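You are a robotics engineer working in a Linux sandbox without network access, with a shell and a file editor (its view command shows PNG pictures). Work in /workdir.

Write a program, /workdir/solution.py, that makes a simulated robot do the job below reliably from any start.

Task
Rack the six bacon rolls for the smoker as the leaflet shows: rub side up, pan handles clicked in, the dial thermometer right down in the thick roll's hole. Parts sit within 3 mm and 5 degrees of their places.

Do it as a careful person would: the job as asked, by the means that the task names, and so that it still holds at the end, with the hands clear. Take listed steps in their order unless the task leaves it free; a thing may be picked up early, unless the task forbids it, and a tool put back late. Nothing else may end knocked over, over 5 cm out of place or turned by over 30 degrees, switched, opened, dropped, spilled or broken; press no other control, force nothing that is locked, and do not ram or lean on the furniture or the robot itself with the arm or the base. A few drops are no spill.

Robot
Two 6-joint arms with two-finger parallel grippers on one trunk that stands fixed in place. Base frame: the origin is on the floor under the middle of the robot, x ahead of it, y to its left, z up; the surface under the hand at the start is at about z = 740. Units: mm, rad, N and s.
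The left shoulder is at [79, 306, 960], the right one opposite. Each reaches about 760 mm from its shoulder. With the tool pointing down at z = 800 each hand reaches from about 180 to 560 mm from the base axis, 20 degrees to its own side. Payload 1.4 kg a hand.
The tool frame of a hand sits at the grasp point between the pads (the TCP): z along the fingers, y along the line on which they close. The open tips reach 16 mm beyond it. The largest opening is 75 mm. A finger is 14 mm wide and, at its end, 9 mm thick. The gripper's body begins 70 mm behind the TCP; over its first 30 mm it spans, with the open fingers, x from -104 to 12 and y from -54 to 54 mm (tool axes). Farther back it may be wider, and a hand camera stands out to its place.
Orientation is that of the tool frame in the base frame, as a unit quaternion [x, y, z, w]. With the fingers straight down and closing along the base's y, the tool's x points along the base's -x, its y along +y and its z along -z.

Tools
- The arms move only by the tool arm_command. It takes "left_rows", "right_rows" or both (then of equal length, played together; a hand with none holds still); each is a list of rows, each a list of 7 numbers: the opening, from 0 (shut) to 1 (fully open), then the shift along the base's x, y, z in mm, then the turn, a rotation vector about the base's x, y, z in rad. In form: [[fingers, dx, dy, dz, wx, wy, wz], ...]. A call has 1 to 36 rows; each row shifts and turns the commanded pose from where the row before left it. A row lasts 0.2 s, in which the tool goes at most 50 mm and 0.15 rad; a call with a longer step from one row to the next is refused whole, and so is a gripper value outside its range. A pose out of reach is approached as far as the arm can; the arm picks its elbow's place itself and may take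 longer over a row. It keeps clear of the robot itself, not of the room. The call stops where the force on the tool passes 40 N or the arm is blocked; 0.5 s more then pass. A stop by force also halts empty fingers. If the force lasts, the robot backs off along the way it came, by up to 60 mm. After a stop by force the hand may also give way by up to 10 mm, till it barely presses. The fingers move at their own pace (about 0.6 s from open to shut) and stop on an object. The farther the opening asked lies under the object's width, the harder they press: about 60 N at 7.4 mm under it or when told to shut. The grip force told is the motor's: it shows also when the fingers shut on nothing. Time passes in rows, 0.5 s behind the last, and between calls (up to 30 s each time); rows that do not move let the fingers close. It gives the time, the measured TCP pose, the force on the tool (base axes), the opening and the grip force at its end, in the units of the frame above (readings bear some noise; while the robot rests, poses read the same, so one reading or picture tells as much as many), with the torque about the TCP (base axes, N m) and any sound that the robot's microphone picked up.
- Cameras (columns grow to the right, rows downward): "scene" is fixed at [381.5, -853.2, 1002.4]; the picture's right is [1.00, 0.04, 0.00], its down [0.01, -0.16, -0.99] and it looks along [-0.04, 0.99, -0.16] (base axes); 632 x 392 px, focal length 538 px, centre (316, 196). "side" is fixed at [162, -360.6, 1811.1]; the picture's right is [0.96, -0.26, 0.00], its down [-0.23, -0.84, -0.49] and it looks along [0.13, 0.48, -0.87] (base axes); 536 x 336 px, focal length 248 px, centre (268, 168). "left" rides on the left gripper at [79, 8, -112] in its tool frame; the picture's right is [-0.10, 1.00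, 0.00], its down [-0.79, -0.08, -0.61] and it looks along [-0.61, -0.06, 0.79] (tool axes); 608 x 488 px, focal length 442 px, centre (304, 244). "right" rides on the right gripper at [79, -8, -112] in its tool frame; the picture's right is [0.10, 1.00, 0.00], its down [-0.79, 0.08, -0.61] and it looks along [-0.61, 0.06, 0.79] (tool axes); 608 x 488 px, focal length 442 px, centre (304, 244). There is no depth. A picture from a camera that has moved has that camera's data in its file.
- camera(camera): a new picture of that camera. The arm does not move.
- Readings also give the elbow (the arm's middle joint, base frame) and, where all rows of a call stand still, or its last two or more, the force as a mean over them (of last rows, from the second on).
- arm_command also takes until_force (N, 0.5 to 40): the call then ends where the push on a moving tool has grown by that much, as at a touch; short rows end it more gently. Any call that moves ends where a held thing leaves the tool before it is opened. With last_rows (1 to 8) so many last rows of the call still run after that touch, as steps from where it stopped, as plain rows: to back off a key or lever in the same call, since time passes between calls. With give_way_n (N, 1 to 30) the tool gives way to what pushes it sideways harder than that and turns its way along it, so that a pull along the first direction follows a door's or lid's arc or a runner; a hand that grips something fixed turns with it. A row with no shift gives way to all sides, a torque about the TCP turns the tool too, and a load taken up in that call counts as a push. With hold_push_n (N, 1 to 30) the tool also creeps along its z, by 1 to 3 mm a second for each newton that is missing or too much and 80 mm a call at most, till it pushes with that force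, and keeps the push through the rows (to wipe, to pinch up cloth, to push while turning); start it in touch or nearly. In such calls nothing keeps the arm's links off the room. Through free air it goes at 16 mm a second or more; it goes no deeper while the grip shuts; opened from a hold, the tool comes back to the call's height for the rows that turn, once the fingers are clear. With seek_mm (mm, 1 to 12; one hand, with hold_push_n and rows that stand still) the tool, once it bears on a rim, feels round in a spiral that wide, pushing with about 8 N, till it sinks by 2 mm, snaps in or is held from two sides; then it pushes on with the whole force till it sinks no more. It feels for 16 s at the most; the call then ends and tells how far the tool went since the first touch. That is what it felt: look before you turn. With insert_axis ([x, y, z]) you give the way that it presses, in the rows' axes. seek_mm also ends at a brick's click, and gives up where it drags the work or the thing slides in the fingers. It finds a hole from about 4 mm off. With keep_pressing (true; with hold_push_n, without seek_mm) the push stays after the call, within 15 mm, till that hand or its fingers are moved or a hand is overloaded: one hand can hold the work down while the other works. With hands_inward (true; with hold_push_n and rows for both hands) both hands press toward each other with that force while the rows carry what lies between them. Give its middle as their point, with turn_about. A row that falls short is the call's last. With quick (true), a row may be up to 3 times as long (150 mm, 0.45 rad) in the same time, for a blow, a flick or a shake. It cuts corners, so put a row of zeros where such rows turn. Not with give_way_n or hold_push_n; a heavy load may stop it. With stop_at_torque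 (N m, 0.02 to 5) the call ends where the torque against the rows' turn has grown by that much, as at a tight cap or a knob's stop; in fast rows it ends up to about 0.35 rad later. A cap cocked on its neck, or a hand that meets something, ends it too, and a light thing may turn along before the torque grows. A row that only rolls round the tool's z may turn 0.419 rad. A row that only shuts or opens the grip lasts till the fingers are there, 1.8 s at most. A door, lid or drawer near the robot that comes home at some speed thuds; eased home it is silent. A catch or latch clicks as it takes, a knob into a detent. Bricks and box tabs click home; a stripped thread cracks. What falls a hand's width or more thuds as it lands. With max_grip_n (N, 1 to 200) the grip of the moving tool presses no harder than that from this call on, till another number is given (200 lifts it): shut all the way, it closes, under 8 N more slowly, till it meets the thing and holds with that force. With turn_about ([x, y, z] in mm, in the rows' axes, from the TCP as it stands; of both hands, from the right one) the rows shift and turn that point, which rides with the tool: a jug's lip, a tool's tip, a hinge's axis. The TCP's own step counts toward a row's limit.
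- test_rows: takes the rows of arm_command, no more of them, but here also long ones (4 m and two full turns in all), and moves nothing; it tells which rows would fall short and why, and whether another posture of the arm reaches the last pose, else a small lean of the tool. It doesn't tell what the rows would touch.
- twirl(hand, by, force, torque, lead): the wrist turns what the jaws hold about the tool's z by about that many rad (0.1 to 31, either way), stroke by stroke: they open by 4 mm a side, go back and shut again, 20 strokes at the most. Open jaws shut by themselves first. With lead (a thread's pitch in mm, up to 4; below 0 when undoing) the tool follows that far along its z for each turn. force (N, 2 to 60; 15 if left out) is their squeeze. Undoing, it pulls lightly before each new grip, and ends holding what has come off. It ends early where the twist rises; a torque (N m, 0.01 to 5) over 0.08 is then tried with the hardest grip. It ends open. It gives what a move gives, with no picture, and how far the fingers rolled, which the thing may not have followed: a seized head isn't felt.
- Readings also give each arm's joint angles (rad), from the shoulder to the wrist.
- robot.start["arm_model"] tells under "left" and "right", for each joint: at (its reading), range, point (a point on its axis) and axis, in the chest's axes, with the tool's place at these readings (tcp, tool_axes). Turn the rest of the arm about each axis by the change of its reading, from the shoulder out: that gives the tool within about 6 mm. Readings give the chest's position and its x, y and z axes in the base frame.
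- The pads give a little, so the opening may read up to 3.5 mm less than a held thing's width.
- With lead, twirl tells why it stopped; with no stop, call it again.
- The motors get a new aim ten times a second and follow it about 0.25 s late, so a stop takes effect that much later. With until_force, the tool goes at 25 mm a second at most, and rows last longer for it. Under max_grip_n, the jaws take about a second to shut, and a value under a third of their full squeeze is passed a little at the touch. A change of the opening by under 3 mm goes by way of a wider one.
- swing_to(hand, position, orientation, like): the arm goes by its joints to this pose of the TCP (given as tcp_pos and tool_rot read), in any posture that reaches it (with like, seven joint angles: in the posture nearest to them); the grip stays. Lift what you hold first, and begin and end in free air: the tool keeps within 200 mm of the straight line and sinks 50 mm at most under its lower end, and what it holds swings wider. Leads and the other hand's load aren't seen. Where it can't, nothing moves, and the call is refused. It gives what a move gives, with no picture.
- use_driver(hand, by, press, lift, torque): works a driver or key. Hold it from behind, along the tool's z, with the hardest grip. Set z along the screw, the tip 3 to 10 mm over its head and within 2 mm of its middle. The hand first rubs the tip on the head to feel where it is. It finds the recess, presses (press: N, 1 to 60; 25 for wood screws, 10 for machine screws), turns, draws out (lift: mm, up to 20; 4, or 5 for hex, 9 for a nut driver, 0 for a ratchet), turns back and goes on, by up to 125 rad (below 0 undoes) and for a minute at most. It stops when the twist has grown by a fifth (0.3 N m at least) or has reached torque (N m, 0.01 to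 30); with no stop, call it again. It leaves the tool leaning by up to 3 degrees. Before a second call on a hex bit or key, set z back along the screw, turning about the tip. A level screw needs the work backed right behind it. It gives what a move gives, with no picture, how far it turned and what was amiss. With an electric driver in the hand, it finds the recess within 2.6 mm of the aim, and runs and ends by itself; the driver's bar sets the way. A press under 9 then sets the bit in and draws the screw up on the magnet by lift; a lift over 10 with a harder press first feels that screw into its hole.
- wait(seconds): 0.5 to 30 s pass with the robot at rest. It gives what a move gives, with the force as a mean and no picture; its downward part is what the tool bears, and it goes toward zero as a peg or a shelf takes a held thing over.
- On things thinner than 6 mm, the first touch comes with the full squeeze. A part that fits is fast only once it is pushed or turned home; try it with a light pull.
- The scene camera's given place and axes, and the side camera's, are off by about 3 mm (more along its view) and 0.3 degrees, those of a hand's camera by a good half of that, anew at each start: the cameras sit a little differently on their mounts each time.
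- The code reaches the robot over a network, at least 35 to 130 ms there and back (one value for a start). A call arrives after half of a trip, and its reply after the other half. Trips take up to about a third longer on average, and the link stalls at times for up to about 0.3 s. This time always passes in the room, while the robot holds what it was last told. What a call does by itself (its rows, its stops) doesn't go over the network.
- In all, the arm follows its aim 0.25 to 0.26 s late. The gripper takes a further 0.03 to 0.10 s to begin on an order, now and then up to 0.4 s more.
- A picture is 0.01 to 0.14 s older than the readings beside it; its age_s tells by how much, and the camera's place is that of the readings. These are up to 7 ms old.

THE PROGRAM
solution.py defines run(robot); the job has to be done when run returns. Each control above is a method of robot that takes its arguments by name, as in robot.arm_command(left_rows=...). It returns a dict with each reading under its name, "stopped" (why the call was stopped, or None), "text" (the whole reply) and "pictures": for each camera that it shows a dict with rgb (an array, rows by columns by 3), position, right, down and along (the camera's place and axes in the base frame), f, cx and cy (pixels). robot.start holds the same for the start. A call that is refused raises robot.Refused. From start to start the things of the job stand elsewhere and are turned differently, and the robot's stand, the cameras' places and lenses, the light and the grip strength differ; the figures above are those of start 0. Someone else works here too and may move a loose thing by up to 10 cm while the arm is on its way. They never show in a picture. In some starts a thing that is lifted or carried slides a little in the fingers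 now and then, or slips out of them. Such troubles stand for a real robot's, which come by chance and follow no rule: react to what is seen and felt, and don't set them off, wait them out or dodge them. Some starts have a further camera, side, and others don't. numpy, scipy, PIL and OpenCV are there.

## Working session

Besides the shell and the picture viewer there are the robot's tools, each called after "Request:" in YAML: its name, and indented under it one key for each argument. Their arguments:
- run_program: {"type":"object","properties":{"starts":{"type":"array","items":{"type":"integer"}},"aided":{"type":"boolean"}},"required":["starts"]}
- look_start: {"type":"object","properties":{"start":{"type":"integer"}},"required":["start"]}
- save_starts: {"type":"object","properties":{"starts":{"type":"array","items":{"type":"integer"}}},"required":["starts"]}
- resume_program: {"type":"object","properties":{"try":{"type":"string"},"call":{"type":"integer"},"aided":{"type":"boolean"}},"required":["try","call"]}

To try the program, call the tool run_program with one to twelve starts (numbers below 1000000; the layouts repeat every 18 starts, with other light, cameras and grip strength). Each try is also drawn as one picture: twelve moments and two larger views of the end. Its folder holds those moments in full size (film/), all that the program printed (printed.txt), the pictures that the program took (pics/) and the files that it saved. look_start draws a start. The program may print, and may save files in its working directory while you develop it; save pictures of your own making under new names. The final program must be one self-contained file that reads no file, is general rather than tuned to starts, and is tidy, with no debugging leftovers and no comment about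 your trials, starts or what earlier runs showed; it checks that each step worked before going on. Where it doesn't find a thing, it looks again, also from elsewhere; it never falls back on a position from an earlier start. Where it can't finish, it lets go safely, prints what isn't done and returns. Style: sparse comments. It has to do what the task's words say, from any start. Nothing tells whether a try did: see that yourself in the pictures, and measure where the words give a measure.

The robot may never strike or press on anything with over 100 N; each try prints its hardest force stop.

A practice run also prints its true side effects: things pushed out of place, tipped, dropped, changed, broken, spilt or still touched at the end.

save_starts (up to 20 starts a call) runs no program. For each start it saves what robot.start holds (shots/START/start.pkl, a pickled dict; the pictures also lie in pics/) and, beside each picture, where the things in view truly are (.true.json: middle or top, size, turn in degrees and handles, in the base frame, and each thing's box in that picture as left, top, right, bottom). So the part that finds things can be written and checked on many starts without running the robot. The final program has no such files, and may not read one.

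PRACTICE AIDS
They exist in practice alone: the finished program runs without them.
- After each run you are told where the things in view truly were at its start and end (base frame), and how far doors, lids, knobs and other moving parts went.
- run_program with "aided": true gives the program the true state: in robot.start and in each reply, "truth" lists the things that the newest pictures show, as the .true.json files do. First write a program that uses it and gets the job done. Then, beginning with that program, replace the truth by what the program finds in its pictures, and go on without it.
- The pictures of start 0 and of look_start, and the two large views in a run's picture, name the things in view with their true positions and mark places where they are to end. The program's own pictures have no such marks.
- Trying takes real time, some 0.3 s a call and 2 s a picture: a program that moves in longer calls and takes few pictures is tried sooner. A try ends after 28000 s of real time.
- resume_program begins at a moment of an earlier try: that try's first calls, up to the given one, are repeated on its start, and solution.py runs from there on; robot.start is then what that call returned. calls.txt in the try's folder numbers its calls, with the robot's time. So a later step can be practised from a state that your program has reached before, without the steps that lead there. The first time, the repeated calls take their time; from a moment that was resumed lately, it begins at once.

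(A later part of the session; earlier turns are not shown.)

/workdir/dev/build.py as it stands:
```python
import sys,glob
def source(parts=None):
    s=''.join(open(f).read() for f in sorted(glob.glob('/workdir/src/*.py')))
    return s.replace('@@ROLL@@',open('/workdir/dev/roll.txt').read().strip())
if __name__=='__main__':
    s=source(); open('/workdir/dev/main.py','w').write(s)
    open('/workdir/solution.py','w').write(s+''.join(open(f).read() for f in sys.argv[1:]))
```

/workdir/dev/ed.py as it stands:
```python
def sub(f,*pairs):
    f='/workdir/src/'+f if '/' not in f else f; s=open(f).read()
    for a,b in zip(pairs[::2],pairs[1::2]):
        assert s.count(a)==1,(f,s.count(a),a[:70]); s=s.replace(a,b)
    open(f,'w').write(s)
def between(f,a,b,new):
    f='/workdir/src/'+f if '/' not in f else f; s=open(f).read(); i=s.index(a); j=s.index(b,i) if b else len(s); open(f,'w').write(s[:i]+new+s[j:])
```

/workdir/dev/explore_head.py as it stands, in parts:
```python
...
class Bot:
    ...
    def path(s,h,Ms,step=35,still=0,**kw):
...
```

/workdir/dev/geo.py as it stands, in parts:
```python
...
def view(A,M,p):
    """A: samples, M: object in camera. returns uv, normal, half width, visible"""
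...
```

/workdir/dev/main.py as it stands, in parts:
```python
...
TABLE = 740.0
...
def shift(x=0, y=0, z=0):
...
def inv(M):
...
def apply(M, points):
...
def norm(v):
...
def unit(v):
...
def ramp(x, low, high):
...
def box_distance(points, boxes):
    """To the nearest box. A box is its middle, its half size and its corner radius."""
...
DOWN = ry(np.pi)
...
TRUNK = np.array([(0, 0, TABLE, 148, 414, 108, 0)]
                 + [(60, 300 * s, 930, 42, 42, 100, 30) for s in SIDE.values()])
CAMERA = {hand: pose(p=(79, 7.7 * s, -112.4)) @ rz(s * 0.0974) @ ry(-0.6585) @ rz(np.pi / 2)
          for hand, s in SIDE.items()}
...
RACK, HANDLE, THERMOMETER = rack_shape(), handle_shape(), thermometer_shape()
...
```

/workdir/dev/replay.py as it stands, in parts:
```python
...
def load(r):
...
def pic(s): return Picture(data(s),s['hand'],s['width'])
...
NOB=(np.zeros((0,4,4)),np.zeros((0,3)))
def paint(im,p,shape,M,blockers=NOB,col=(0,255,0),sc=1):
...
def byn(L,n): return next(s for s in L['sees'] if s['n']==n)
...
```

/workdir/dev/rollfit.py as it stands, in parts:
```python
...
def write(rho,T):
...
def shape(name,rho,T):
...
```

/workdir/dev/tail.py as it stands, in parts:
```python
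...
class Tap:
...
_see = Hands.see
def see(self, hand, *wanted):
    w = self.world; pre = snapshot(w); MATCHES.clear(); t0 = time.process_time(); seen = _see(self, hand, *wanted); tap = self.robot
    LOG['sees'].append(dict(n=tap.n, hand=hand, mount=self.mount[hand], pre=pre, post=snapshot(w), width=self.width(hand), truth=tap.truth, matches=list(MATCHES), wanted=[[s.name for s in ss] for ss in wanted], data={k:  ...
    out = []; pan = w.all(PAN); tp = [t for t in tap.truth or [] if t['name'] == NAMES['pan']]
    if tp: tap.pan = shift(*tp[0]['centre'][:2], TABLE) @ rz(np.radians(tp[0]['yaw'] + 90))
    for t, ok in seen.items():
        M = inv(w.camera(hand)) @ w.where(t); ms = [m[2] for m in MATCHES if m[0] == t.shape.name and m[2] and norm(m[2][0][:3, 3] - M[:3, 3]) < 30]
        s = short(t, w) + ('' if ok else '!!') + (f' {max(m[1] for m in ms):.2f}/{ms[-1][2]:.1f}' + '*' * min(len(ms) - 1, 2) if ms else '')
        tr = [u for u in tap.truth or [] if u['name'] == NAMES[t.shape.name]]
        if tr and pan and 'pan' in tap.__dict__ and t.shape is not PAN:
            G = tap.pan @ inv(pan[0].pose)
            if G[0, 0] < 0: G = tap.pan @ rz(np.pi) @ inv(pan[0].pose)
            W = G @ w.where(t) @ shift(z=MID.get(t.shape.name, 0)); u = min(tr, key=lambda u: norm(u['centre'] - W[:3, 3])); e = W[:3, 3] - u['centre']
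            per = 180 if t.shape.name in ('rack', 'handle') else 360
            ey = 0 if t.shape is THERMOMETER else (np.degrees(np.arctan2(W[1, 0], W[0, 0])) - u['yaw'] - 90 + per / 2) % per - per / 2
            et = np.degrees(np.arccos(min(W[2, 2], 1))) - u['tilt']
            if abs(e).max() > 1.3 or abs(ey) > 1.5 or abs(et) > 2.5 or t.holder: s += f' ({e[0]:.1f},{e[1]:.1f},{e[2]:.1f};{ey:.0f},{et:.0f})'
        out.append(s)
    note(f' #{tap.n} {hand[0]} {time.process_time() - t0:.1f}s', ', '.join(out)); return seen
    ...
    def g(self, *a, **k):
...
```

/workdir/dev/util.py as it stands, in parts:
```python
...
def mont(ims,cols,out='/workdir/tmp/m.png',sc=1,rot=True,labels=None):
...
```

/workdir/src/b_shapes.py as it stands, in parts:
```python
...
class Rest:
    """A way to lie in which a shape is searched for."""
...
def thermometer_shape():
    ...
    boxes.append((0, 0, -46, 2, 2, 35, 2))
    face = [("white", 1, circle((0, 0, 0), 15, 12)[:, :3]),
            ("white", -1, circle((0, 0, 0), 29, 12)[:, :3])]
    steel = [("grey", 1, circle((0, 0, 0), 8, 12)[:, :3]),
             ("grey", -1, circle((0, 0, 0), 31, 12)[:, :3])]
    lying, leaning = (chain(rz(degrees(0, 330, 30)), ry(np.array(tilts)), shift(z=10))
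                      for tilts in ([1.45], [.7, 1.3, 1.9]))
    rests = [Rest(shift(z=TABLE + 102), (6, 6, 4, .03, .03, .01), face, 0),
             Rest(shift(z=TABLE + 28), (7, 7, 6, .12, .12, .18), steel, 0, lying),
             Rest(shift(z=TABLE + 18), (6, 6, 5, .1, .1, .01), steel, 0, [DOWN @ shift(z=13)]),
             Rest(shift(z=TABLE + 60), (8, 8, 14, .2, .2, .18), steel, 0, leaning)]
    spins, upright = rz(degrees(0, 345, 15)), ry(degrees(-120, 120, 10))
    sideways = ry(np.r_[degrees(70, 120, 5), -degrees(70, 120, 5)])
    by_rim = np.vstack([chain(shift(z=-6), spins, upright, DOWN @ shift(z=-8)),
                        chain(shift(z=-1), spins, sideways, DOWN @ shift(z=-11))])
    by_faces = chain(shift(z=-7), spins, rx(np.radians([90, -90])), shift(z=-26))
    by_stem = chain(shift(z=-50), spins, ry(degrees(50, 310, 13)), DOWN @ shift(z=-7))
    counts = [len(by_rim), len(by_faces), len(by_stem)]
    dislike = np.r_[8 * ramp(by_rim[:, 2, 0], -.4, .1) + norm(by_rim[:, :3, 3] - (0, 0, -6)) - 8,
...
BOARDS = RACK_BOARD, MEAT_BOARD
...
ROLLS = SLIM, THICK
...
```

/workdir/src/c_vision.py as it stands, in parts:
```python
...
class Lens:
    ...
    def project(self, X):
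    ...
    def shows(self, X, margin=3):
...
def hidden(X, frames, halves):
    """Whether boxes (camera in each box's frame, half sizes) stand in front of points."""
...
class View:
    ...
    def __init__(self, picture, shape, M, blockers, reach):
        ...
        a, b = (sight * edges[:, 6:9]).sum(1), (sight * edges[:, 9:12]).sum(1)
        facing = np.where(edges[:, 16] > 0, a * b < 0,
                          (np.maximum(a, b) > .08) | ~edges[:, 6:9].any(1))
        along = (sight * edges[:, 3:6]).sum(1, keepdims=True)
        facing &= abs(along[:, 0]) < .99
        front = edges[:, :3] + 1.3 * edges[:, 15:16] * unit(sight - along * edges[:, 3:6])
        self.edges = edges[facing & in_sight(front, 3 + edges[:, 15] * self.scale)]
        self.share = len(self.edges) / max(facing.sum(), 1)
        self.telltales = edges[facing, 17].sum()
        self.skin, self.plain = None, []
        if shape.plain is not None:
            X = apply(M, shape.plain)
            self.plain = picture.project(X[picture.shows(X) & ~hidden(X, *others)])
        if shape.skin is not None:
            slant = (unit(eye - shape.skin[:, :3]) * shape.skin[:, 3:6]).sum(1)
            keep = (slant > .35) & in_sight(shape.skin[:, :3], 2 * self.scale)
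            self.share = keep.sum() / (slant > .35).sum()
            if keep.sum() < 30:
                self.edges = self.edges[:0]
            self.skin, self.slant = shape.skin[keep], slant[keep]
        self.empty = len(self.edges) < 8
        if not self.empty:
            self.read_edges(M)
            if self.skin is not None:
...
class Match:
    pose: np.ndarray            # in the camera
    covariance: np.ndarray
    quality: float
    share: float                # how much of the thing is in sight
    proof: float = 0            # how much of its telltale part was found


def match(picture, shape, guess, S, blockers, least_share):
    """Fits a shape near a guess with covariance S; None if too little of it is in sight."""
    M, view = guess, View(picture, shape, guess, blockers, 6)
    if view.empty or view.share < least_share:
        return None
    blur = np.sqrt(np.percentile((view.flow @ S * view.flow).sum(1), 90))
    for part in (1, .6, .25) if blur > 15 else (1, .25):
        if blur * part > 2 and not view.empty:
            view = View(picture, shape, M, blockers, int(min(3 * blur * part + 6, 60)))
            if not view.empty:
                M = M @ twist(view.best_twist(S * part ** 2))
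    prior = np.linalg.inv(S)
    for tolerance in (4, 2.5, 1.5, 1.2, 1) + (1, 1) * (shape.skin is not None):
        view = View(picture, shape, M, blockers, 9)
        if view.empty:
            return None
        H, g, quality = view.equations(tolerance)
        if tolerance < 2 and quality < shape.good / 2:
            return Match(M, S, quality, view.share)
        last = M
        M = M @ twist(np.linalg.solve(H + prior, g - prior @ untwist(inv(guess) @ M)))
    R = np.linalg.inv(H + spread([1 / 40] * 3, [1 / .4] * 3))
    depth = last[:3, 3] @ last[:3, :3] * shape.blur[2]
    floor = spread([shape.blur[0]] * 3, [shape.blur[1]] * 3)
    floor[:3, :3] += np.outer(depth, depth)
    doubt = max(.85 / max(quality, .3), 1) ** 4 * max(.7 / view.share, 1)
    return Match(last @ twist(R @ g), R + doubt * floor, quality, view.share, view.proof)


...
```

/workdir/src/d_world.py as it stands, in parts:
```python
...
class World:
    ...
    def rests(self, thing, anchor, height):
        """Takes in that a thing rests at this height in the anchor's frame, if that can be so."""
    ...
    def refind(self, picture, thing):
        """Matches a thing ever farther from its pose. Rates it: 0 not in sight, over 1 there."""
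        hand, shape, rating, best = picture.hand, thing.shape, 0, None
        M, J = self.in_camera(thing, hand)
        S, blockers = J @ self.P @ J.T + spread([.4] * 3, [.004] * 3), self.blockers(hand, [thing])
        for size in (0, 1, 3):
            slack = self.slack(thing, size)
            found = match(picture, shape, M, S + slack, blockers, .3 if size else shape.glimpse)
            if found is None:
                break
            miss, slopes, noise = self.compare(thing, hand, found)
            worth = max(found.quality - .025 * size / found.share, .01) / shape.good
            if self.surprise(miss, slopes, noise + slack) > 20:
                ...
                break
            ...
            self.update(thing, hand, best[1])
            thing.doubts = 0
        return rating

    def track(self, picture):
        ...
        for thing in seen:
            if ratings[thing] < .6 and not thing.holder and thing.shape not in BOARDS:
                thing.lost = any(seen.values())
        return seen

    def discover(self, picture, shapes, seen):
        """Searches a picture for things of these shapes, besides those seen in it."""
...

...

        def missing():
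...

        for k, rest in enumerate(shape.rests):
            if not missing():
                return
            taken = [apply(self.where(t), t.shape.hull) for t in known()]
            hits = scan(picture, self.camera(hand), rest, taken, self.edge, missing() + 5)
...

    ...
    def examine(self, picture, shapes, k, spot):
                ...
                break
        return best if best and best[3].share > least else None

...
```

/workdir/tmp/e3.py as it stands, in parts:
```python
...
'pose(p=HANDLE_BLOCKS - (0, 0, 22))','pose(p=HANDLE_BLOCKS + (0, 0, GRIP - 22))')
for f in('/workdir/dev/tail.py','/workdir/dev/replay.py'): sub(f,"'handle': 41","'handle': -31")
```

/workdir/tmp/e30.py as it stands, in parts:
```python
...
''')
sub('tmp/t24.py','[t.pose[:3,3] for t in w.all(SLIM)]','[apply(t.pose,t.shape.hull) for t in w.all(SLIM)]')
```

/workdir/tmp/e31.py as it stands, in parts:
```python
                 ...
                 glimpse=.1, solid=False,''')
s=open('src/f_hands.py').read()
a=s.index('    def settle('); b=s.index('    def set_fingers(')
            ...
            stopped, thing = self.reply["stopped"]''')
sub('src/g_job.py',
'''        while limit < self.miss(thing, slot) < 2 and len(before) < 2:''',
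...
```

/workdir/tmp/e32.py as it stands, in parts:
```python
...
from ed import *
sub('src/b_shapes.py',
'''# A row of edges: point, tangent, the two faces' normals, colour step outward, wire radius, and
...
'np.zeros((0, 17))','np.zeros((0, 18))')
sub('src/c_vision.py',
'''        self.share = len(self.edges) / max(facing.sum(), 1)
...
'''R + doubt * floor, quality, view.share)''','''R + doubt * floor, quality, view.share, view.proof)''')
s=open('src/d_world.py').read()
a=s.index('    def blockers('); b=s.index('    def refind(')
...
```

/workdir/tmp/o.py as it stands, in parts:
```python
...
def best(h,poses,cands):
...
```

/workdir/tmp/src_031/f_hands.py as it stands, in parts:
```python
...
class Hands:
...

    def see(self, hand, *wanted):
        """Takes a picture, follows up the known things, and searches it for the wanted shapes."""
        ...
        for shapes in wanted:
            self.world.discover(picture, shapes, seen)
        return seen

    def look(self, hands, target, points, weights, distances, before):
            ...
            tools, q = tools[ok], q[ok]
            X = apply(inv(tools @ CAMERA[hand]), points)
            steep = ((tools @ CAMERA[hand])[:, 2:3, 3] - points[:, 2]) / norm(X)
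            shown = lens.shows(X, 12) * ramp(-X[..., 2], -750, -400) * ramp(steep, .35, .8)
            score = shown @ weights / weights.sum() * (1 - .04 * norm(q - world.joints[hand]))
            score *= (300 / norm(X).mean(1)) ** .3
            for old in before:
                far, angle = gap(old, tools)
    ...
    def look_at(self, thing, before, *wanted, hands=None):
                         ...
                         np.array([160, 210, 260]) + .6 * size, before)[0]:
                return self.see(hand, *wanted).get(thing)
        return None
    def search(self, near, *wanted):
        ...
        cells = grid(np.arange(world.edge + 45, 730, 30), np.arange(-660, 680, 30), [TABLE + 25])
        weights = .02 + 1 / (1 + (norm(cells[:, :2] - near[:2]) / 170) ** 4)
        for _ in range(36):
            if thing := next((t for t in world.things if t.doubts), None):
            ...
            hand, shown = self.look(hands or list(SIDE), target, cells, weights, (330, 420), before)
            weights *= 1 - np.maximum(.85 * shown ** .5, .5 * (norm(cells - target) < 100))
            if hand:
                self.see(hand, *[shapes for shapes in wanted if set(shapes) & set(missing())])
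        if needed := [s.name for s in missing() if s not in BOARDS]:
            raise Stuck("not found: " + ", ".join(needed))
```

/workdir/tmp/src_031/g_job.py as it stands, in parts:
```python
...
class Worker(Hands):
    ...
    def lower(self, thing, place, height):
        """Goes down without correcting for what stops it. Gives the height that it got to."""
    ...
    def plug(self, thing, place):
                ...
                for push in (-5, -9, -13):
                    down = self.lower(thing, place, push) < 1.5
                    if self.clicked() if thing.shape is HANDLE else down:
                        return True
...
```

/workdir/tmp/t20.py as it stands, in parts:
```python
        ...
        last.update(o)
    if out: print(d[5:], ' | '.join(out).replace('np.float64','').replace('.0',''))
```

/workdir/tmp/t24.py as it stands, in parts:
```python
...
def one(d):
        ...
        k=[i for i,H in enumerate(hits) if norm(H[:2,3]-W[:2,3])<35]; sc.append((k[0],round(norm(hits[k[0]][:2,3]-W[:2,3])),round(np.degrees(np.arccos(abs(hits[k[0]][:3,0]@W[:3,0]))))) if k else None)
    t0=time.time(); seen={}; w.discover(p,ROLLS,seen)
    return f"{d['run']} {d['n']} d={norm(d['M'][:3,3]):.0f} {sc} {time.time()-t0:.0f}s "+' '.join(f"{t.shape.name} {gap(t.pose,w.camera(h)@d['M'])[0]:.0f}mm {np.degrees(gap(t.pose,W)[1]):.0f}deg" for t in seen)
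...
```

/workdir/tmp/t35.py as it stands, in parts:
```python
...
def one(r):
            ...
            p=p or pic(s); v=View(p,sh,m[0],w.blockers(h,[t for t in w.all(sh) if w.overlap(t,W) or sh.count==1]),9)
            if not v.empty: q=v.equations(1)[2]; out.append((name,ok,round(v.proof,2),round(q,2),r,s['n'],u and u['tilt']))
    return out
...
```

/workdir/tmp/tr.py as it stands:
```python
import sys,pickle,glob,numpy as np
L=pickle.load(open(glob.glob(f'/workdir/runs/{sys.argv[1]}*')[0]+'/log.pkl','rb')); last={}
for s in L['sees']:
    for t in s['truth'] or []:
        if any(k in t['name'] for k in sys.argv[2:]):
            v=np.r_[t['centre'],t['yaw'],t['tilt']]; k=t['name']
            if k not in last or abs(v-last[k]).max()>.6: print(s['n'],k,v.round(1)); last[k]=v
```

```bash
cd /workdir && python - <<'EOF'
import sys; sys.path.insert(0,'dev')
from ed import *
sub('src/c_vision.py','self.telltales = edges[facing, 17].sum()','self.telltales = edges[:, 17].any() * max(edges[facing, 17].sum(), 10)')
sub('tmp/t35.py',"u and u['tilt']))","u and u['tilt'],round(norm(u['centre']-C[:3,3])) if u else 999))")
open('tmp/t35.py','a').write('''
v=[r for r in R if r[:2]==('thermometer',False)]
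import collections; g=collections.defaultdict(list)
for r in v: g[r[4],r[5],round(r[7],-1)].append(r[2:4])
for k in g: print(k,len(g[k]),max(g[k]))
''')
EOF
python tmp/t35.py 026 029 030 031 | sed 's/np.float64//g' | tail -n +3 | cut -c1-200; sed -n '/DROP/,$p' runs/031_start9/notes.txt | cut -c1-180 | head -30; python tmp/tr.py 031_start9 thermometer
```

```text
meat board True 83 [0.   0.34 0.47 0.75 0.86 0.96 0.98 1.  ] 
meat board False 2 [0.   0.04 0.08 0.2  0.41 0.62 0.74 0.82] [((0.82), (0.99), '026_start16', 58), ((0.0), (0.76), '031_start0', 10)]
rack board True 77 [0.05 0.46 0.48 0.57 0.72 0.8  0.91 0.96] 
thermometer True 67 [0.42 0.57 0.64 0.78 0.86 0.9  0.93 0.94] 
thermometer False 105 [0.21 0.38 0.49 0.63 0.72 0.81 0.9  0.93] [((0.93), (0.7), '031_start9', 60), ((0.93), (0.69), '031_start9', 60), ((0.93), (0.7), '031_start9', 60), ((0.93), (0.7), '031_start9',
lying [(0.51), (0.53), (0.42), (0.63), (0.73), (0.64), (0.89), (0.83), (0.65), (0.85), (0.67), (0.84), (0.82), (0.72), (0.77), (0.57), (0.58)]
lying [(0.64), (0.84), (0.92), (0.79), (0.73), (0.73), (0.67), (0.84), (0.84), (0.68), (0.75)]
('026_start8', 10, 430) 1 ((0.58), (0.65))
('026_start8', 10, 410) 1 ((0.56), (0.62))
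('026_start8', 12, 90) 3 ((0.74), (0.75))
('026_start8', 12, 110) 1 ((0.68), (0.64))
('026_start8', 12, 130) 1 ((0.7), (0.64))
('026_start8', 12, 100) 3 ((0.76), (0.77))
('026_start8', 12, 80) 1 ((0.72), (0.73))
('026_start8', 12, 60) 2 ((0.68), (0.72))
('026_start8', 14, 110) 2 ((0.79), (0.78))
('026_start8', 14, 50) 1 ((0.64), (0.65))
('026_start8', 14, 170) 1 ((0.5), (0.59))
('026_start8', 16, 170) 1 ((0.68), (0.7))
('026_start8', 16, 110) 1 ((0.62), (0.63))
('026_start8', 22, 450) 1 ((0.26), (0.78))
('026_start8', 32, 300) 1 ((0.92), (0.92))
('026_start8', 35, 290) 2 ((0.86), (0.86))
('026_start8', 282, 230) 1 ((0.37), (0.64))
('026_start8', 290, 450) 1 ((0.75), (0.67))
('029_start12', 11, 100) 1 ((0.6), (0.69))
('029_start14', 14, 60) 1 ((0.28), (0.71))
('030_start1', 12, 480) 1 ((0.74), (0.67))
('030_start2', 10, 250) 2 ((0.4), (0.68))
('030_start2', 61, 30) 1 ((0.64), (0.66))
('030_start5', 10, 410) 1 ((0.81), (0.84))
('030_start9', 12, 120) 1 ((0.67), (0.64))
('030_start9', 12, 70) 1 ((0.67), (0.63))
('030_start9', 16, 500) 1 ((0.55), (0.64))
('031_start0', 12, 70) 2 ((0.49), (0.65))
('031_start0', 112, 430) 1 ((0.64), (0.69))
('031_start0', 117, 90) 1 ((0.84), (0.79))
('031_start0', 119, 80) 1 ((0.85), (0.63))
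('031_start0', 119, 90) 2 ((0.88), (0.71))
('031_start0', 175, 320) 1 ((0.9), (0.91))
('031_start0', 205, 160) 1 ((0.84), (0.7))
('031_start2', 10, 390) 1 ((0.83), (0.92))
('031_start2', 12, 280) 1 ((0.65), (0.65))
('031_start2', 47, 40) 1 ((0.67), (0.74))
('031_start2', 47, 20) 1 ((0.66), (0.69))
('031_start2', 49, 60) 1 ((0.67), (0.72))
('031_start2', 129, 40) 2 ((0.45), (0.68))
('031_start2', 131, 60) 1 ((0.7), (0.7))
('031_start2', 133, 40) 2 ((0.58), (0.65))
('031_start2', 150, 40) 2 ((0.55), (0.77))
('031_start2', 152, 70) 1 ((0.69), (0.72))
('031_start3', 90, 20) 1 ((0.62), (0.73))
('031_start5', 10, 410) 1 ((0.81), (0.94))
('031_start5', 10, 220) 5 ((0.8), (0.8))
('031_start5', 10, 210) 7 ((0.81), (0.8))
('031_start5', 10, 190) 1 ((0.74), (0.69))
('031_start5', 10, 230) 2 ((0.72), (0.75))
('031_start5', 10, 250) 1 ((0.76), (0.73))
('031_start5', 10, 200) 1 ((0.76), (0.78))
('031_start9', 41, 350) 2 ((0.7), (0.71))
('031_start9', 41, 340) 1 ((0.74), (0.69))
('031_start9', 41, 320) 1 ((0.72), (0.7))
('031_start9', 41, 310) 1 ((0.78), (0.74))
('031_start9', 41, 300) 1 ((0.75), (0.66))
('031_start9', 45, 300) 1 ((0.69), (0.65))
('031_start9', 57, 350) 1 ((0.69), (0.66))
('031_start9', 57, 380) 1 ((0.84), (0.63))
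('031_start9', 60, 420) 5 ((0.93), (0.7))
('031_start9', 60, 410) 1 ((0.93), (0.67))
('031_start9', 60, 390) 1 ((0.9), (0.76))
('031_start9', 67, 410) 2 ((0.9), (0.67))
('031_start9', 69, 420) 1 ((0.93), (0.74))
('031_start9', 84, 410) 1 ((0.91), (0.66))
('031_start9', 86, 320) 1 ((0.53), (0.67))
('031_start9', 92, 350) 1 ((0.6), (0.63))
('031_start9', 98, 440) 3 ((0.87), (0.74))
('031_start9', 127, 360) 2 ((0.23), (0.69))
('031_start9', 143, 730) 1 ((0.75), (0.81))
('031_start9', 147, 1070) 1 ((0.7), (0.69))
DROP thermometer [537.7 315.4 945.1]
MISHAP dropped on purpose
BACK_OFF 
WORK_ON thermometer
LOCATE ther
 #39 l 7.7s slim0 0.88/1.0, slim1 0.86/0.8, slim2 0.84/0.9, thick 0.89/1.0 (0.3,0.8,1.4;-1,1), meatB 0.99/0.5
 #41 l 8.3s pan 0.87/0.7, slim0 0.90/0.7, slim1 0.90/1.0, slim2 0.89/0.4, thick 0.91/0.9 (0.1,1.1,1.4;-1,1), slim3 0.90/1.0, meatB 0.98/0.7, slim4 0.91/1.0, ther 0.75/1.0** (-113.0
 #43 l 0.3s pan 0.99/0.1
 #45 l 0.4s pan 0.92/0.3, rack0 0.89/0.9, rackB 0.88/0.3
 #47 l 0.3s 
 #49 l 6.5s pan 0.85/0.2, slim0 0.88/0.4, slim1 0.89/0.7, meatB 0.96/0.4
 #51 l 8.0s slim0 0.87/0.3, thick 0.88/0.8, meatB 1.00/0.2
 #54 r 8.4s pan 0.92/0.6, slim0 0.85/0.3, slim1 0.86/0.9, slim2 0.83/1.0, slim3 0.83/1.0, meatB 0.96/0.6, slim4 0.83/0.9
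 #57 l 6.5s pan 0.80/0.3, slim0 0.86/1.0, slim1 0.86/1.0, slim2 0.82/1.0, thick 0.89/0.7, slim3 0.89/1.0, meatB 0.97/0.5, slim4 0.88/0.5
 #60 r 7.5s pan 0.83/0.4, slim0 0.81/0.5, slim1 0.81/0.9, slim2 0.78/0.4, thick 0.77/0.3, slim3 0.75/0.2, meatB 0.91/0.2, slim4 0.79/0.2, ther 0.72/0.8** (-321.0,-214.7,67.6;0,73)
 #62 r 8.3s pan 0.85/0.4, slim0 0.84/1.0, slim1 0.83/0.9, slim2 0.75/0.2, thick 0.83/0.9, meatB 0.97/0.3, slim4 0.79/0.5, ther!! 0.23/1.0** (-321.1,-215.0,67.6;0,73)
 #64 r 8.1s pan 0.82/0.7, slim4 0.89/0.4, rack0 0.97/0.6, rack1 0.92/0.2, handle0 0.88/0.6, rackB 0.96/0.5, handle1 0.95/0.4 (1.5,-0.6,-2.5;1,0)
 #67 l 6.0s ther 0.67/0.9** (-297.3,281.7,17.0;0,-27)
 #69 l 0.3s ther 0.71/1.0** (-292.3,294.9,3.3;0,-28)
PICK ther left w=47 at [511.6 654.1 785.1] z=[-0.0, 0.83, -0.55] y=[-1.0, -0.0, -0.0]
 #71 l 0.4s ther!! 0.38/0.9** (-292.3,294.9,3.3;0,-28)
LOCATE ther
 #73 l 0.2s ther!! 0.48/1.0* (-292.3,294.9,3.3;0,-28)
 #75 l 0.2s ther 0.69/1.0** (-291.4,296.7,0.3;0,-28)
 #77 l 0.3s ther!! 0.39/0.9** (-291.4,296.7,0.3;0,-28)
 #79 l 0.3s ther!! 0.39/0.9** (-291.4,296.7,0.3;0,-28)
MISHAP the thermometer is gone
BACK_OFF 
WORK_ON thermometer
LOCATE ther
4 dial meat thermometer [615. 202. 798. -90.   0.]
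35 dial meat thermometer [615. 201. 878. -90.   0.]
39 dial meat thermometer [812. 320. 753.  61.  72.]
41 dial meat thermometer [811. 318. 753.  61.  72.]
```

```bash
cd /workdir && python - <<'EOF'
import sys; sys.path.insert(0,'dev')
from ed import *
sub('tmp/t35.py',"if u else 999))","if u else 999,m[0]))")
open('tmp/t35.py','a').write('''
pickle.dump(R,open('tmp/proof.pkl','wb'))
''')
EOF
python tmp/t35.py 019 023 024 026 029 030 031 >/dev/null; cat > tmp/t36.py <<'EOF'
import sys; sys.path.insert(0,'/workdir/dev')
from replay import *
R=[r for r in pickle.load(open('tmp/proof.pkl','rb')) if r[0]=='thermometer']; g={}
for r in R:
    if (r[1] and r[6]>30 if sys.argv[1]=='t' else not r[1] and r[7]>60) and r[3]>.66: k=r[4],r[5]; g[k]=max(g.get(k,r),r,key=lambda r:r[3])
ims=[];lab=[]; Ls={}
for r in list(g.values())[:32]:
    L=Ls.setdefault(r[4],None) or load(r[4]); Ls[r[4]]=L; s=byn(L,r[5]); p=pic(s); M=r[8]; im=cv2.resize(cv2.imread(s['file']),None,fx=3,fy=3,interpolation=cv2.INTER_CUBIC); paint(im,p,THERMOMETER,M,NOB,(0,255,0),3)
    c=3*p.project(apply(M,np.array([[0,0,-30.]])))[0]; h=3*62*p.f/M[2,3]; k=80/h
    ims.append(cv2.warpAffine(cv2.GaussianBlur(im,(0,0),.3/k),np.array([[k,0,80-k*c[0]],[0,k,80-k*c[1]]]),(160,160))); lab.append(f'{r[3]:.2f} {r[2]:.2f}')
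print(len(g)); mont(ims,8,sc=1,labels=lab)
EOF
python tmp/t36.py t && cp tmp/m.png tmp/m2.png && python tmp/t36.py f && python -c "
import cv2,numpy as np
a,b=cv2.imread('tmp/m2.png'),cv2.imread('tmp/m.png'); cv2.imwrite('tmp/m.png',np.vstack([a,b]))"
```

```text
14
30
```

View /workdir/tmp/m.png

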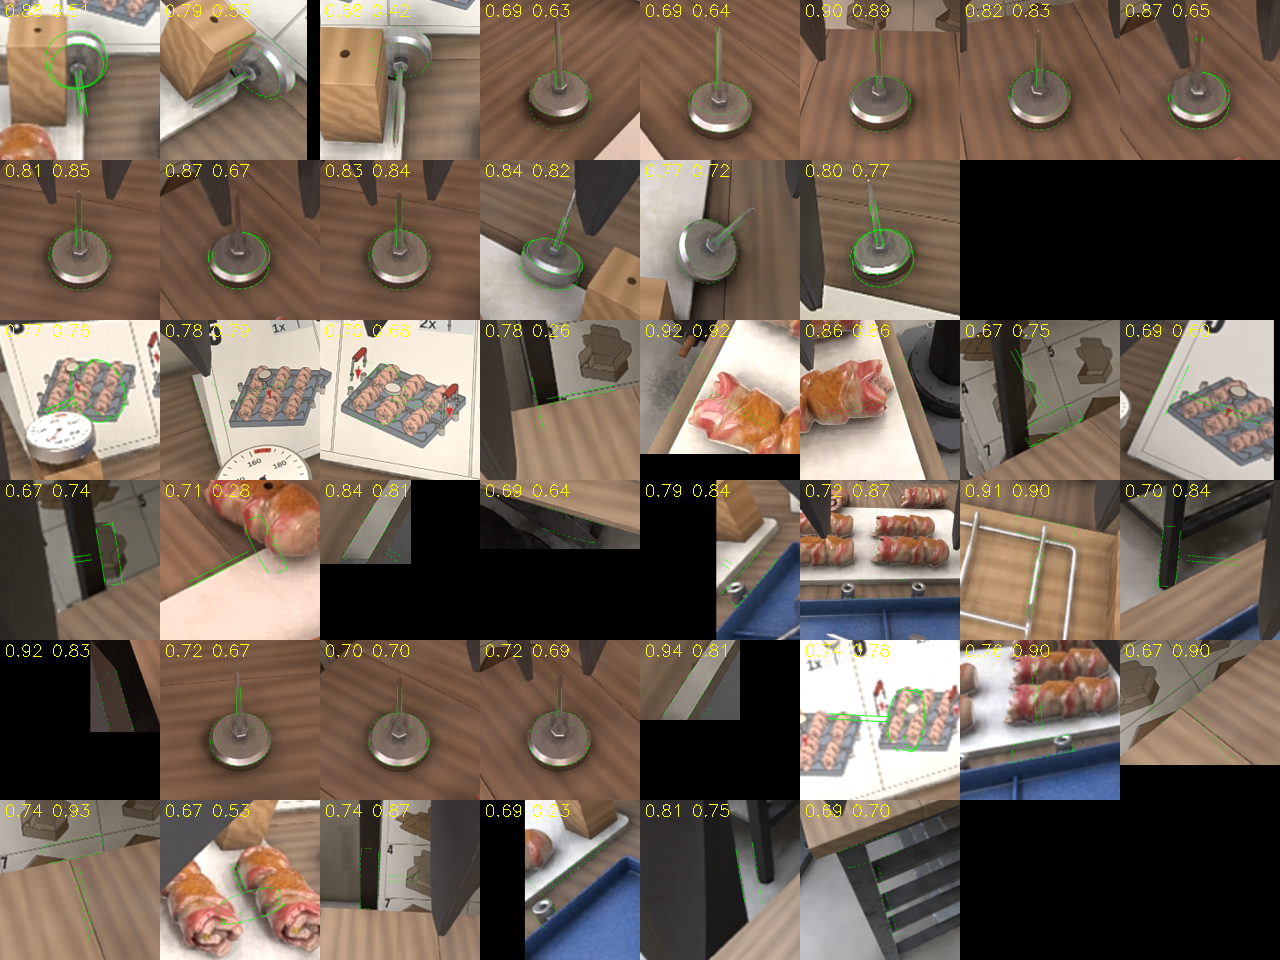

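```bash
cd /workdir && cat > tmp/e33.py <<'EOF'
import sys; sys.path.insert(0,'dev')
from ed import *
sub('src/c_vision.py',
'''            self.plain = picture.project(X[picture.shows(X) & ~hidden(X, *others)])
''','''            self.plain = picture.project(X[picture.shows(X) & ~hidden(X, *others)])
            # Seen edge-on, a dial is no more than two lines.
            self.telltales /= max(ramp(abs(unit(eye)[2]), .15, .45), .01)
''',
'''    proof: float = 0            # how much of its telltale part was found
''','''    telling: bool = False       # its telltale part was found
''',
'''view.share, view.proof)''','''view.share, view.proof > .45)''')
sub('src/b_shapes.py',
'''             Rest(shift(z=TABLE + 28), (7, 7, 6, .12, .12, .18), steel, 0, lying),
             Rest(shift(z=TABLE + 18), (6, 6, 5, .1, .1, .01), steel, 0, [DOWN @ shift(z=13)]),
''','''             Rest(shift(z=TABLE + 26), (7, 7, 6, .12, .12, .18), steel, 0,
                  [DOWN @ shift(z=21), *lying]),
''')
sub('src/d_world.py',
'''            thing.doubts = 0
        return rating''','''            thing.doubts *= not best[1].telling
        return rating''',
'''            if ratings[thing] < .6 and not thing.holder and thing.shape not in BOARDS:
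''','''            if ratings[thing] < .65 and not thing.holder:
''',
'''    def discover(self, picture, shapes, seen):''','''    def discover(self, picture, shapes, seen, thorough):''',
'''enumerate(shape.rests):''','''enumerate(shape.rests if thorough else shape.rests[:1]):''',
'''        return best if best and best[3].share > least else None''',
'''        return best if best and best[3].share > least and best[3].telling else None''')
sub('src/f_hands.py',
'''    def see(self, hand, *wanted):''','''    def see(self, hand, *wanted, thorough=False):''',
'''self.world.discover(picture, shapes, seen)''','''self.world.discover(picture, shapes, seen, thorough)''',
'''                return self.see(hand, *wanted).get(thing)''','''                return self.see(hand, *wanted, thorough=True).get(thing)''',
'''            X = apply(inv(tools @ CAMERA[hand]), points)
            steep = ((tools @ CAMERA[hand])[:, 2:3, 3] - points[:, 2]) / norm(X)
            shown = lens.shows(X, 12) * ramp(-X[..., 2], -750, -400) * ramp(steep, .35, .8)
''','''            X = apply(inv(tools @ CAMERA[hand]), points)
            rays = unit((tools @ CAMERA[hand])[:, None, :3, 3] - points)
            passing = points + rays * ((TRUNK[0, 2] + TRUNK[0, 5] - points[:, 2]) / rays[..., 2])[..., None]
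            shown = (lens.shows(X, 12) * (box_distance(passing, TRUNK[:1]) > 1)
                     * ramp(-X[..., 2], -750, -400) * ramp(rays[..., 2], .35, .8))
''',
'''        weights = .02 + 1 / (1 + (norm(cells[:, :2] - near[:2]) / 170) ** 4)
''','''        weights = prior = .02 + 1 / (1 + (norm(cells[:, :2] - near[:2]) / 170) ** 4)
        thorough = False
''',
'''            if not missing():
                return
''','''            if not (lacking := missing()):
                return
''',
'''            weights *= 1 - np.maximum(.85 * shown ** .5, .5 * (norm(cells - target) < 100))
            if hand:
                self.see(hand, *[shapes for shapes in wanted if set(shapes) & set(missing())])
''','''            weights = weights * (1 - np.maximum(.85 * shown ** .5, .5 * (norm(cells - target) < 100)))
            count = sum(not t.lost for t in world.things)
            if hand:
                self.see(hand, *[s for s in wanted if set(s) & set(lacking)], thorough=thorough)
            if not thorough and count >= sum(not t.lost for t in world.things):
                weights, thorough = prior, True
        world.things = [t for t in world.things if not (t.lost and t.shape in BOARDS)]
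''')
sub('src/g_job.py',
'''                    down = self.lower(thing, place, push) < 1.5
''','''                    down = push + 2.5 < self.lower(thing, place, push) < 1.5
''')
sub('dev/tail.py','def see(self, hand, *wanted):','def see(self, hand, *wanted, **k):','_see(self, hand, *wanted)','_see(self, hand, *wanted, **k)')
sub('tmp/t24.py','w.discover(p,ROLLS,seen)','w.discover(p,ROLLS,seen,True)')
EOF
python tmp/e33.py; sed -n '/DROP/,$p' runs/031_start2/notes.txt | grep -v "m#" | sed 's/\(slim[0-9]\|rack[01B]\|meatB\|pan\) [0-9.]*\/[0-9.]*\**\( ([^)]*)\)\?,\? \?//g' | cut -c1-170 | awk 'NF>3 || !/^ #/' | head -120
```

```text
DROP thermometer [490.2 306.8 946.7]
   #45 heard: thud F [-1.7, -0.9, 0.6]
MISHAP dropped on purpose
BACK_OFF 
WORK_ON thermometer
LOCATE ther
 #47 l 4.3s thick 0.82/0.4 (2.7,3.2,-0.6;0,-0), ther 0.70/0.9** (7.0,4.5,3.9;0,-69)
 #49 l 1.5s ther 0.72/1.0** (37.1,-0.7,-41.0;0,-99), 
 #51 l 2.5s ther 0.68/1.0** (-7.1,12.6,5.6;0,-7), 
 #53 l 0.3s thick 0.81/1.0 (2.9,3.5,-0.4;0,-0), ther 0.68/1.0** (-0.8,3.0,-0.6;0,-5), 
PICK ther left w=4 at [596.1 414.  738.6] z=[0.37, -0.58, -0.72] y=[-0.86, -0.5, -0.04]
 #55 l 0.1s ther 0.73/0.5 (-0.3,4.1,-1.5;0,-5)
PUT ther w=2.5 final=False at [360.8 399.3 773.5] z=[0.55, -0.54, -0.64] intool [-34.3  -1.   44.9]
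 #65 l 0.9s thick 0.76/0.6** (2.6,2.8,-0.2;0,-0), handle0, handle1 0.90/0.8
 #67 l 0.5s handle0, handle1 (-0.9,1.4,-0.8;0,0)
 #69 l 0.7s handle0, handle1 (-0.9,1.4,-0.8;1,0)
 #72 l 1.2s thick 0.72/0.8** (2.1,2.7,0.1;0,-0), ther 0.85/1.0** (1.7,2.9,1.3;0,2), handle0, handle1 (-0.5,1.6,-1.0;1,1)
  => off [  5.4  -0.8  -7.4 -13.1   9.3   0.2]
WORK_ON thermometer
PICK ther left w=47 at [358.8 407.7 775.5] z=[-0.18, 0.16, -0.97] y=[0.68, 0.74, -0.0]
 #74 l 0.5s thick 0.85/0.6 (1.7,2.5,0.2;0,0), ther 0.74/0.9 (2.2,2.1,1.8;0,3), 
 #76 l 0.3s ther 0.86/0.9* (1.3,3.3,1.0;0,2)
 #78 l 0.2s ther 0.72/1.0 (1.1,3.6,2.3;0,2)
 #81 l 0.4s thick 0.85/0.7 (1.5,2.5,0.2;0,0), ther 0.91/1.0 (1.9,2.4,1.0;0,2), 
PUT ther w=45.0 final=True at [460.3 492.1 838.6] z=[0.12, 0.76, -0.64] intool [-6.9  0.7  2.2]
 #83 l 0.2s ther 0.89/1.0 (0.8,-0.2,-1.9;0,1)
LOCATE thick
 #85 l 0.6s thick 0.69/0.7** (1.5,2.5,0.2;0,0), ther 0.92/1.0 (2.7,1.0,-0.5;0,1), 
 #87 l 0.1s ther 0.92/1.0 (1.1,-1.1,-0.7;0,1)
 #89 l 0.1s ther 0.84/1.0 (1.3,-1.5,-1.8;0,1)
 #91 l 0.1s ther 0.87/1.0 (0.8,-1.4,-1.2;0,1)
 #95 l 0.1s ther 0.84/1.0 (0.9,-1.2,-1.0;0,1)
 #98 l 0.1s ther 0.77/1.0 (-1.0,-3.3,-1.3;0,4)
 #101 l 0.1s ther 0.83/1.0 (0.9,-4.2,-1.8;0,3)
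 #104 l 0.1s ther 0.80/1.0 (0.0,-2.3,-1.6;0,2)
 #107 l 0.1s ther 0.83/1.0 (-0.3,-2.6,-1.5;0,2)
 #110 l 0.2s ther 0.75/1.0 (-0.7,-3.0,-1.5;0,4)
MISHAP the thermometer does not go down
  => off [-0.4 -1.1 37.9  2.6 -2.   0.2]
BACK_OFF 
WORK_ON thermometer
PUT ther w=45.0 final=True at [460.9 490.5 838.6] z=[0.56, 0.63, -0.54] intool [-4.8  0.7  1.4]
 #113 l 0.1s ther 0.79/1.0 (-2.5,-1.9,-4.4;0,3)
LOCATE thick
 #115 l 0.4s thick 0.75/0.7** (1.4,2.5,0.3;0,0), ther 0.80/1.0 (2.9,-1.4,2.9;0,4), 
 #117 l 0.1s ther 0.79/1.0 (-1.7,-3.7,-4.3;0,2)
 #120 l 0.3s ther 0.93/1.0** (-1.8,-2.6,-3.8;0,2)
 #125 l 0.2s ther!! 0.15/0.8** (-12.1,-120.2,19.4;0,-171)
LOCATE ther
 #127 l 0.3s thick 0.82/0.9* (4.2,3.5,-0.5;-4,-0), ther!! 0.15/0.8** (-11.8,-120.2,19.6;0,-171)
 #129 l 0.7s thick 0.82/1.0 (3.6,3.5,-0.5;-3,0), ther 0.67/0.7** (13.0,22.3,-14.4;0,-94)
 #131 l 1.3s thick 0.83/0.4 (3.2,3.2,-0.3;-2,0), ther 0.69/1.0** (30.4,20.1,-37.6;0,-100)
 #133 l 2.0s thick 0.81/0.3 (2.7,2.9,0.1;-2,0), ther 0.89/1.0** (3.2,1.0,1.6;0,-1)
 #135 l 0.1s ther 0.82/1.0 (2.8,2.5,0.7;0,-1)
  => off [ -16.9 -134.4  -77.5  169.6    6.8   -0.4]
 #137 l 0.1s ther 0.82/1.0 (2.7,2.6,0.5;0,-1)
 #139 l 0.2s thick 0.81/0.5 (2.5,2.9,-0.0;-2,0), ther 0.84/1.0 (2.5,2.6,0.4;0,-1)
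MISHAP it does not sit right
BACK_OFF 
WORK_ON thermometer
PICK ther left w=4 at [477.6 612.6 739.5] z=[0.9, 0.01, -0.43] y=[0.0, 1.0, 0.02]
 #141 l 0.4s ther!! 0.13/0.8** (2.5,2.6,0.4;0,-1)
LOCATE ther
 #143 l 0.1s thick 0.82/0.4 (2.4,2.7,0.0;-2,1), ther 0.80/1.0 (2.7,2.1,0.8;0,-1)
 #145 l 0.4s ther!! 0.11/0.7** (2.7,2.1,0.8;0,-1)
 #147 l 0.2s ther!! 0.32/0.9** (2.7,2.1,0.8;0,-1)
MISHAP the thermometer is gone
BACK_OFF 
WORK_ON thermometer
LOCATE ther
 #150 l 0.6s thick 0.81/1.0 (2.2,2.9,0.0;-2,1), ther 0.77/0.8** (16.7,23.5,-23.9;0,-105)
 #152 l 0.1s ther 0.72/0.9** (24.2,33.0,-46.0;0,-104)
LOCATE ther
 #154 l 1.8s thick 0.82/1.0 (2.2,3.0,0.1;-1,1), ther 0.87/0.6** (3.0,0.6,3.6;0,-2)
 #156 l 0.2s thick 0.82/0.9 (2.0,2.9,0.2;-1,1), ther 0.81/1.0 (3.0,2.3,1.3;0,-1)
MISHAP found no way to take the thermometer
BACK_OFF 
WORK_ON thermometer
PICK ther left w=4 at [477.4 614.4 740.4] z=[0.78, 0.46, -0.43] y=[-0.5, 0.87, 0.02]
 #158 l 0.2s ther!! 0.27/0.8** (3.0,2.3,1.3;0,-1)
LOCATE ther
 #160 l 0.1s thick 0.82/0.4 (2.0,2.8,0.3;-1,1), ther 0.80/1.0 (3.0,2.0,1.3;0,-1)
 #162 l 0.2s ther!! 0.32/0.8** (3.0,2.0,1.3;0,-1)
 #164 l 0.2s ther!! 0.32/0.8** (3.0,2.0,1.3;0,-1)
MISHAP the thermometer is gone
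BACK_OFF 
WORK_ON thermometer
LOCATE ther
 #167 l 1.6s thick 0.82/1.0 (2.0,2.9,0.3;-1,1), ther 0.87/0.6** (2.7,0.7,3.6;0,-2)
 #169 l 0.2s thick 0.82/0.9 (2.0,2.9,0.3;-1,1), ther 0.83/1.0 (2.5,2.4,1.2;0,-1)
PICK ther left w=4 at [476.9 614.4 740.4] z=[0.45, 0.79, -0.42] y=[-0.87, 0.5, 0.02]
LOCATE ther
 #173 l 0.1s thick 0.83/0.4 (2.0,3.0,0.3;-1,1), ther 0.81/1.0 (2.3,2.5,1.3;0,-1)
PUT ther w=2.1 final=False at [362.7 404.1 773.5] z=[0.01, -0.42, -0.91] intool [45.6  0.3 27.8]
 #186 l 0.3s thick 0.86/0.9 (2.0,3.1,0.3;-1,1), ther 0.88/0.9 (1.7,0.9,0.4;0,1)
 #188 l 0.2s thick 0.83/0.7 (2.0,3.1,0.3;-1,1), ther 0.73/0.9 (1.9,2.0,0.1;0,0)
 #190 l 0.2s thick 0.83/0.6 (2.0,3.1,0.3;-1,1), ther 0.74/0.9 (2.0,2.4,0.6;0,0)
 #193 l 0.2s thick 0.86/0.8 (2.0,3.1,0.3;-1,1), ther 0.77/0.7 (0.9,3.7,4.6;0,-1)
  => off [ 1.3 -3.4 -1.2 -3.1 -1.5 -0. ]
WORK_ON thermometer
PICK ther left w=47 at [364.  403.8 777.1] z=[-0.01, 0.4, -0.92] y=[1.0, 0.01, -0.0]
 #195 l 0.5s thick 0.67/0.2 (2.2,2.9,0.2;-1,0), ther 0.81/0.9 (1.3,2.9,3.2;0,0), 
 #197 l 0.4s ther 0.69/0.9** (1.3,2.8,2.3;0,-0)
MISHAP the hand met something
BACK_OFF 
WORK_ON thermometer
PICK ther left w=47 at [364.7 401.9 774.4] z=[-0.01, 0.56, -0.83] y=[-1.0, -0.01, 0.0]
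 #202 l 0.4s thick 0.73/0.7** (2.2,3.2,0.3;-1,1), ther 0.79/0.9 (1.1,2.9,1.6;0,0)
 #204 l 0.7s thick 0.68/0.6** (3.9,2.4,1.1;-1,1), ther 0.74/0.8 (1.0,3.1,1.9;0,0)
 #206 l 0.6s ther 0.81/0.7 (1.0,3.2,1.9;0,0)
 #209 l 0.6s thick 0.73/1.0** (2.3,2.8,1.5;-0,0), ther 0.86/0.7 (1.9,1.8,0.8;0,0)
PUT ther w=44.9 final=True at [452.5 493.5 839.8] z=[-0.18, 0.75, -0.63] intool [5.  0.4 3.6]
 #211 l 0.2s thick 0.83/0.5 (2.5,2.6,1.5;-0,0), ther 0.82/0.7 (3.1,0.8,2.6;0,-0)
 #214 l 0.2s thick 0.81/0.4 (2.6,2.5,1.5;-0,0), ther 0.83/0.7 (2.7,1.4,3.4;0,-0)
 #219 l 0.1s thick 0.84/0.4 (2.7,2.5,1.4;-0,0), ther 0.83/0.7 (2.5,1.4,3.6;0,-1)
 #224 l 0.1s thick 0.81/0.4 (2.8,2.6,1.4;-0,0), ther 0.81/0.7 (2.6,0.9,4.0;0,-1)
 #230 l 0.3s thick 0.85/0.4 (1.7,3.6,1.5;-0,-1), ther 0.68/0.8** (1.9,1.1,3.4;0,1)
 #232 l 0.2s thick 0.81/0.4 (1.7,3.4,1.4;-0,-1), ther 0.70/0.8** (3.1,-0.2,3.5;0,0)
 #234 l 0.2s thick 0.80/0.4 (1.7,3.5,1.4;-0,-1), ther 0.71/0.8** (2.1,1.4,4.0;0,0)
 #238 l 0.2s thick 0.81/0.4 (1.7,3.4,1.4;-0,-1), ther 0.71/0.8** (3.0,0.6,3.2;0,0)
```

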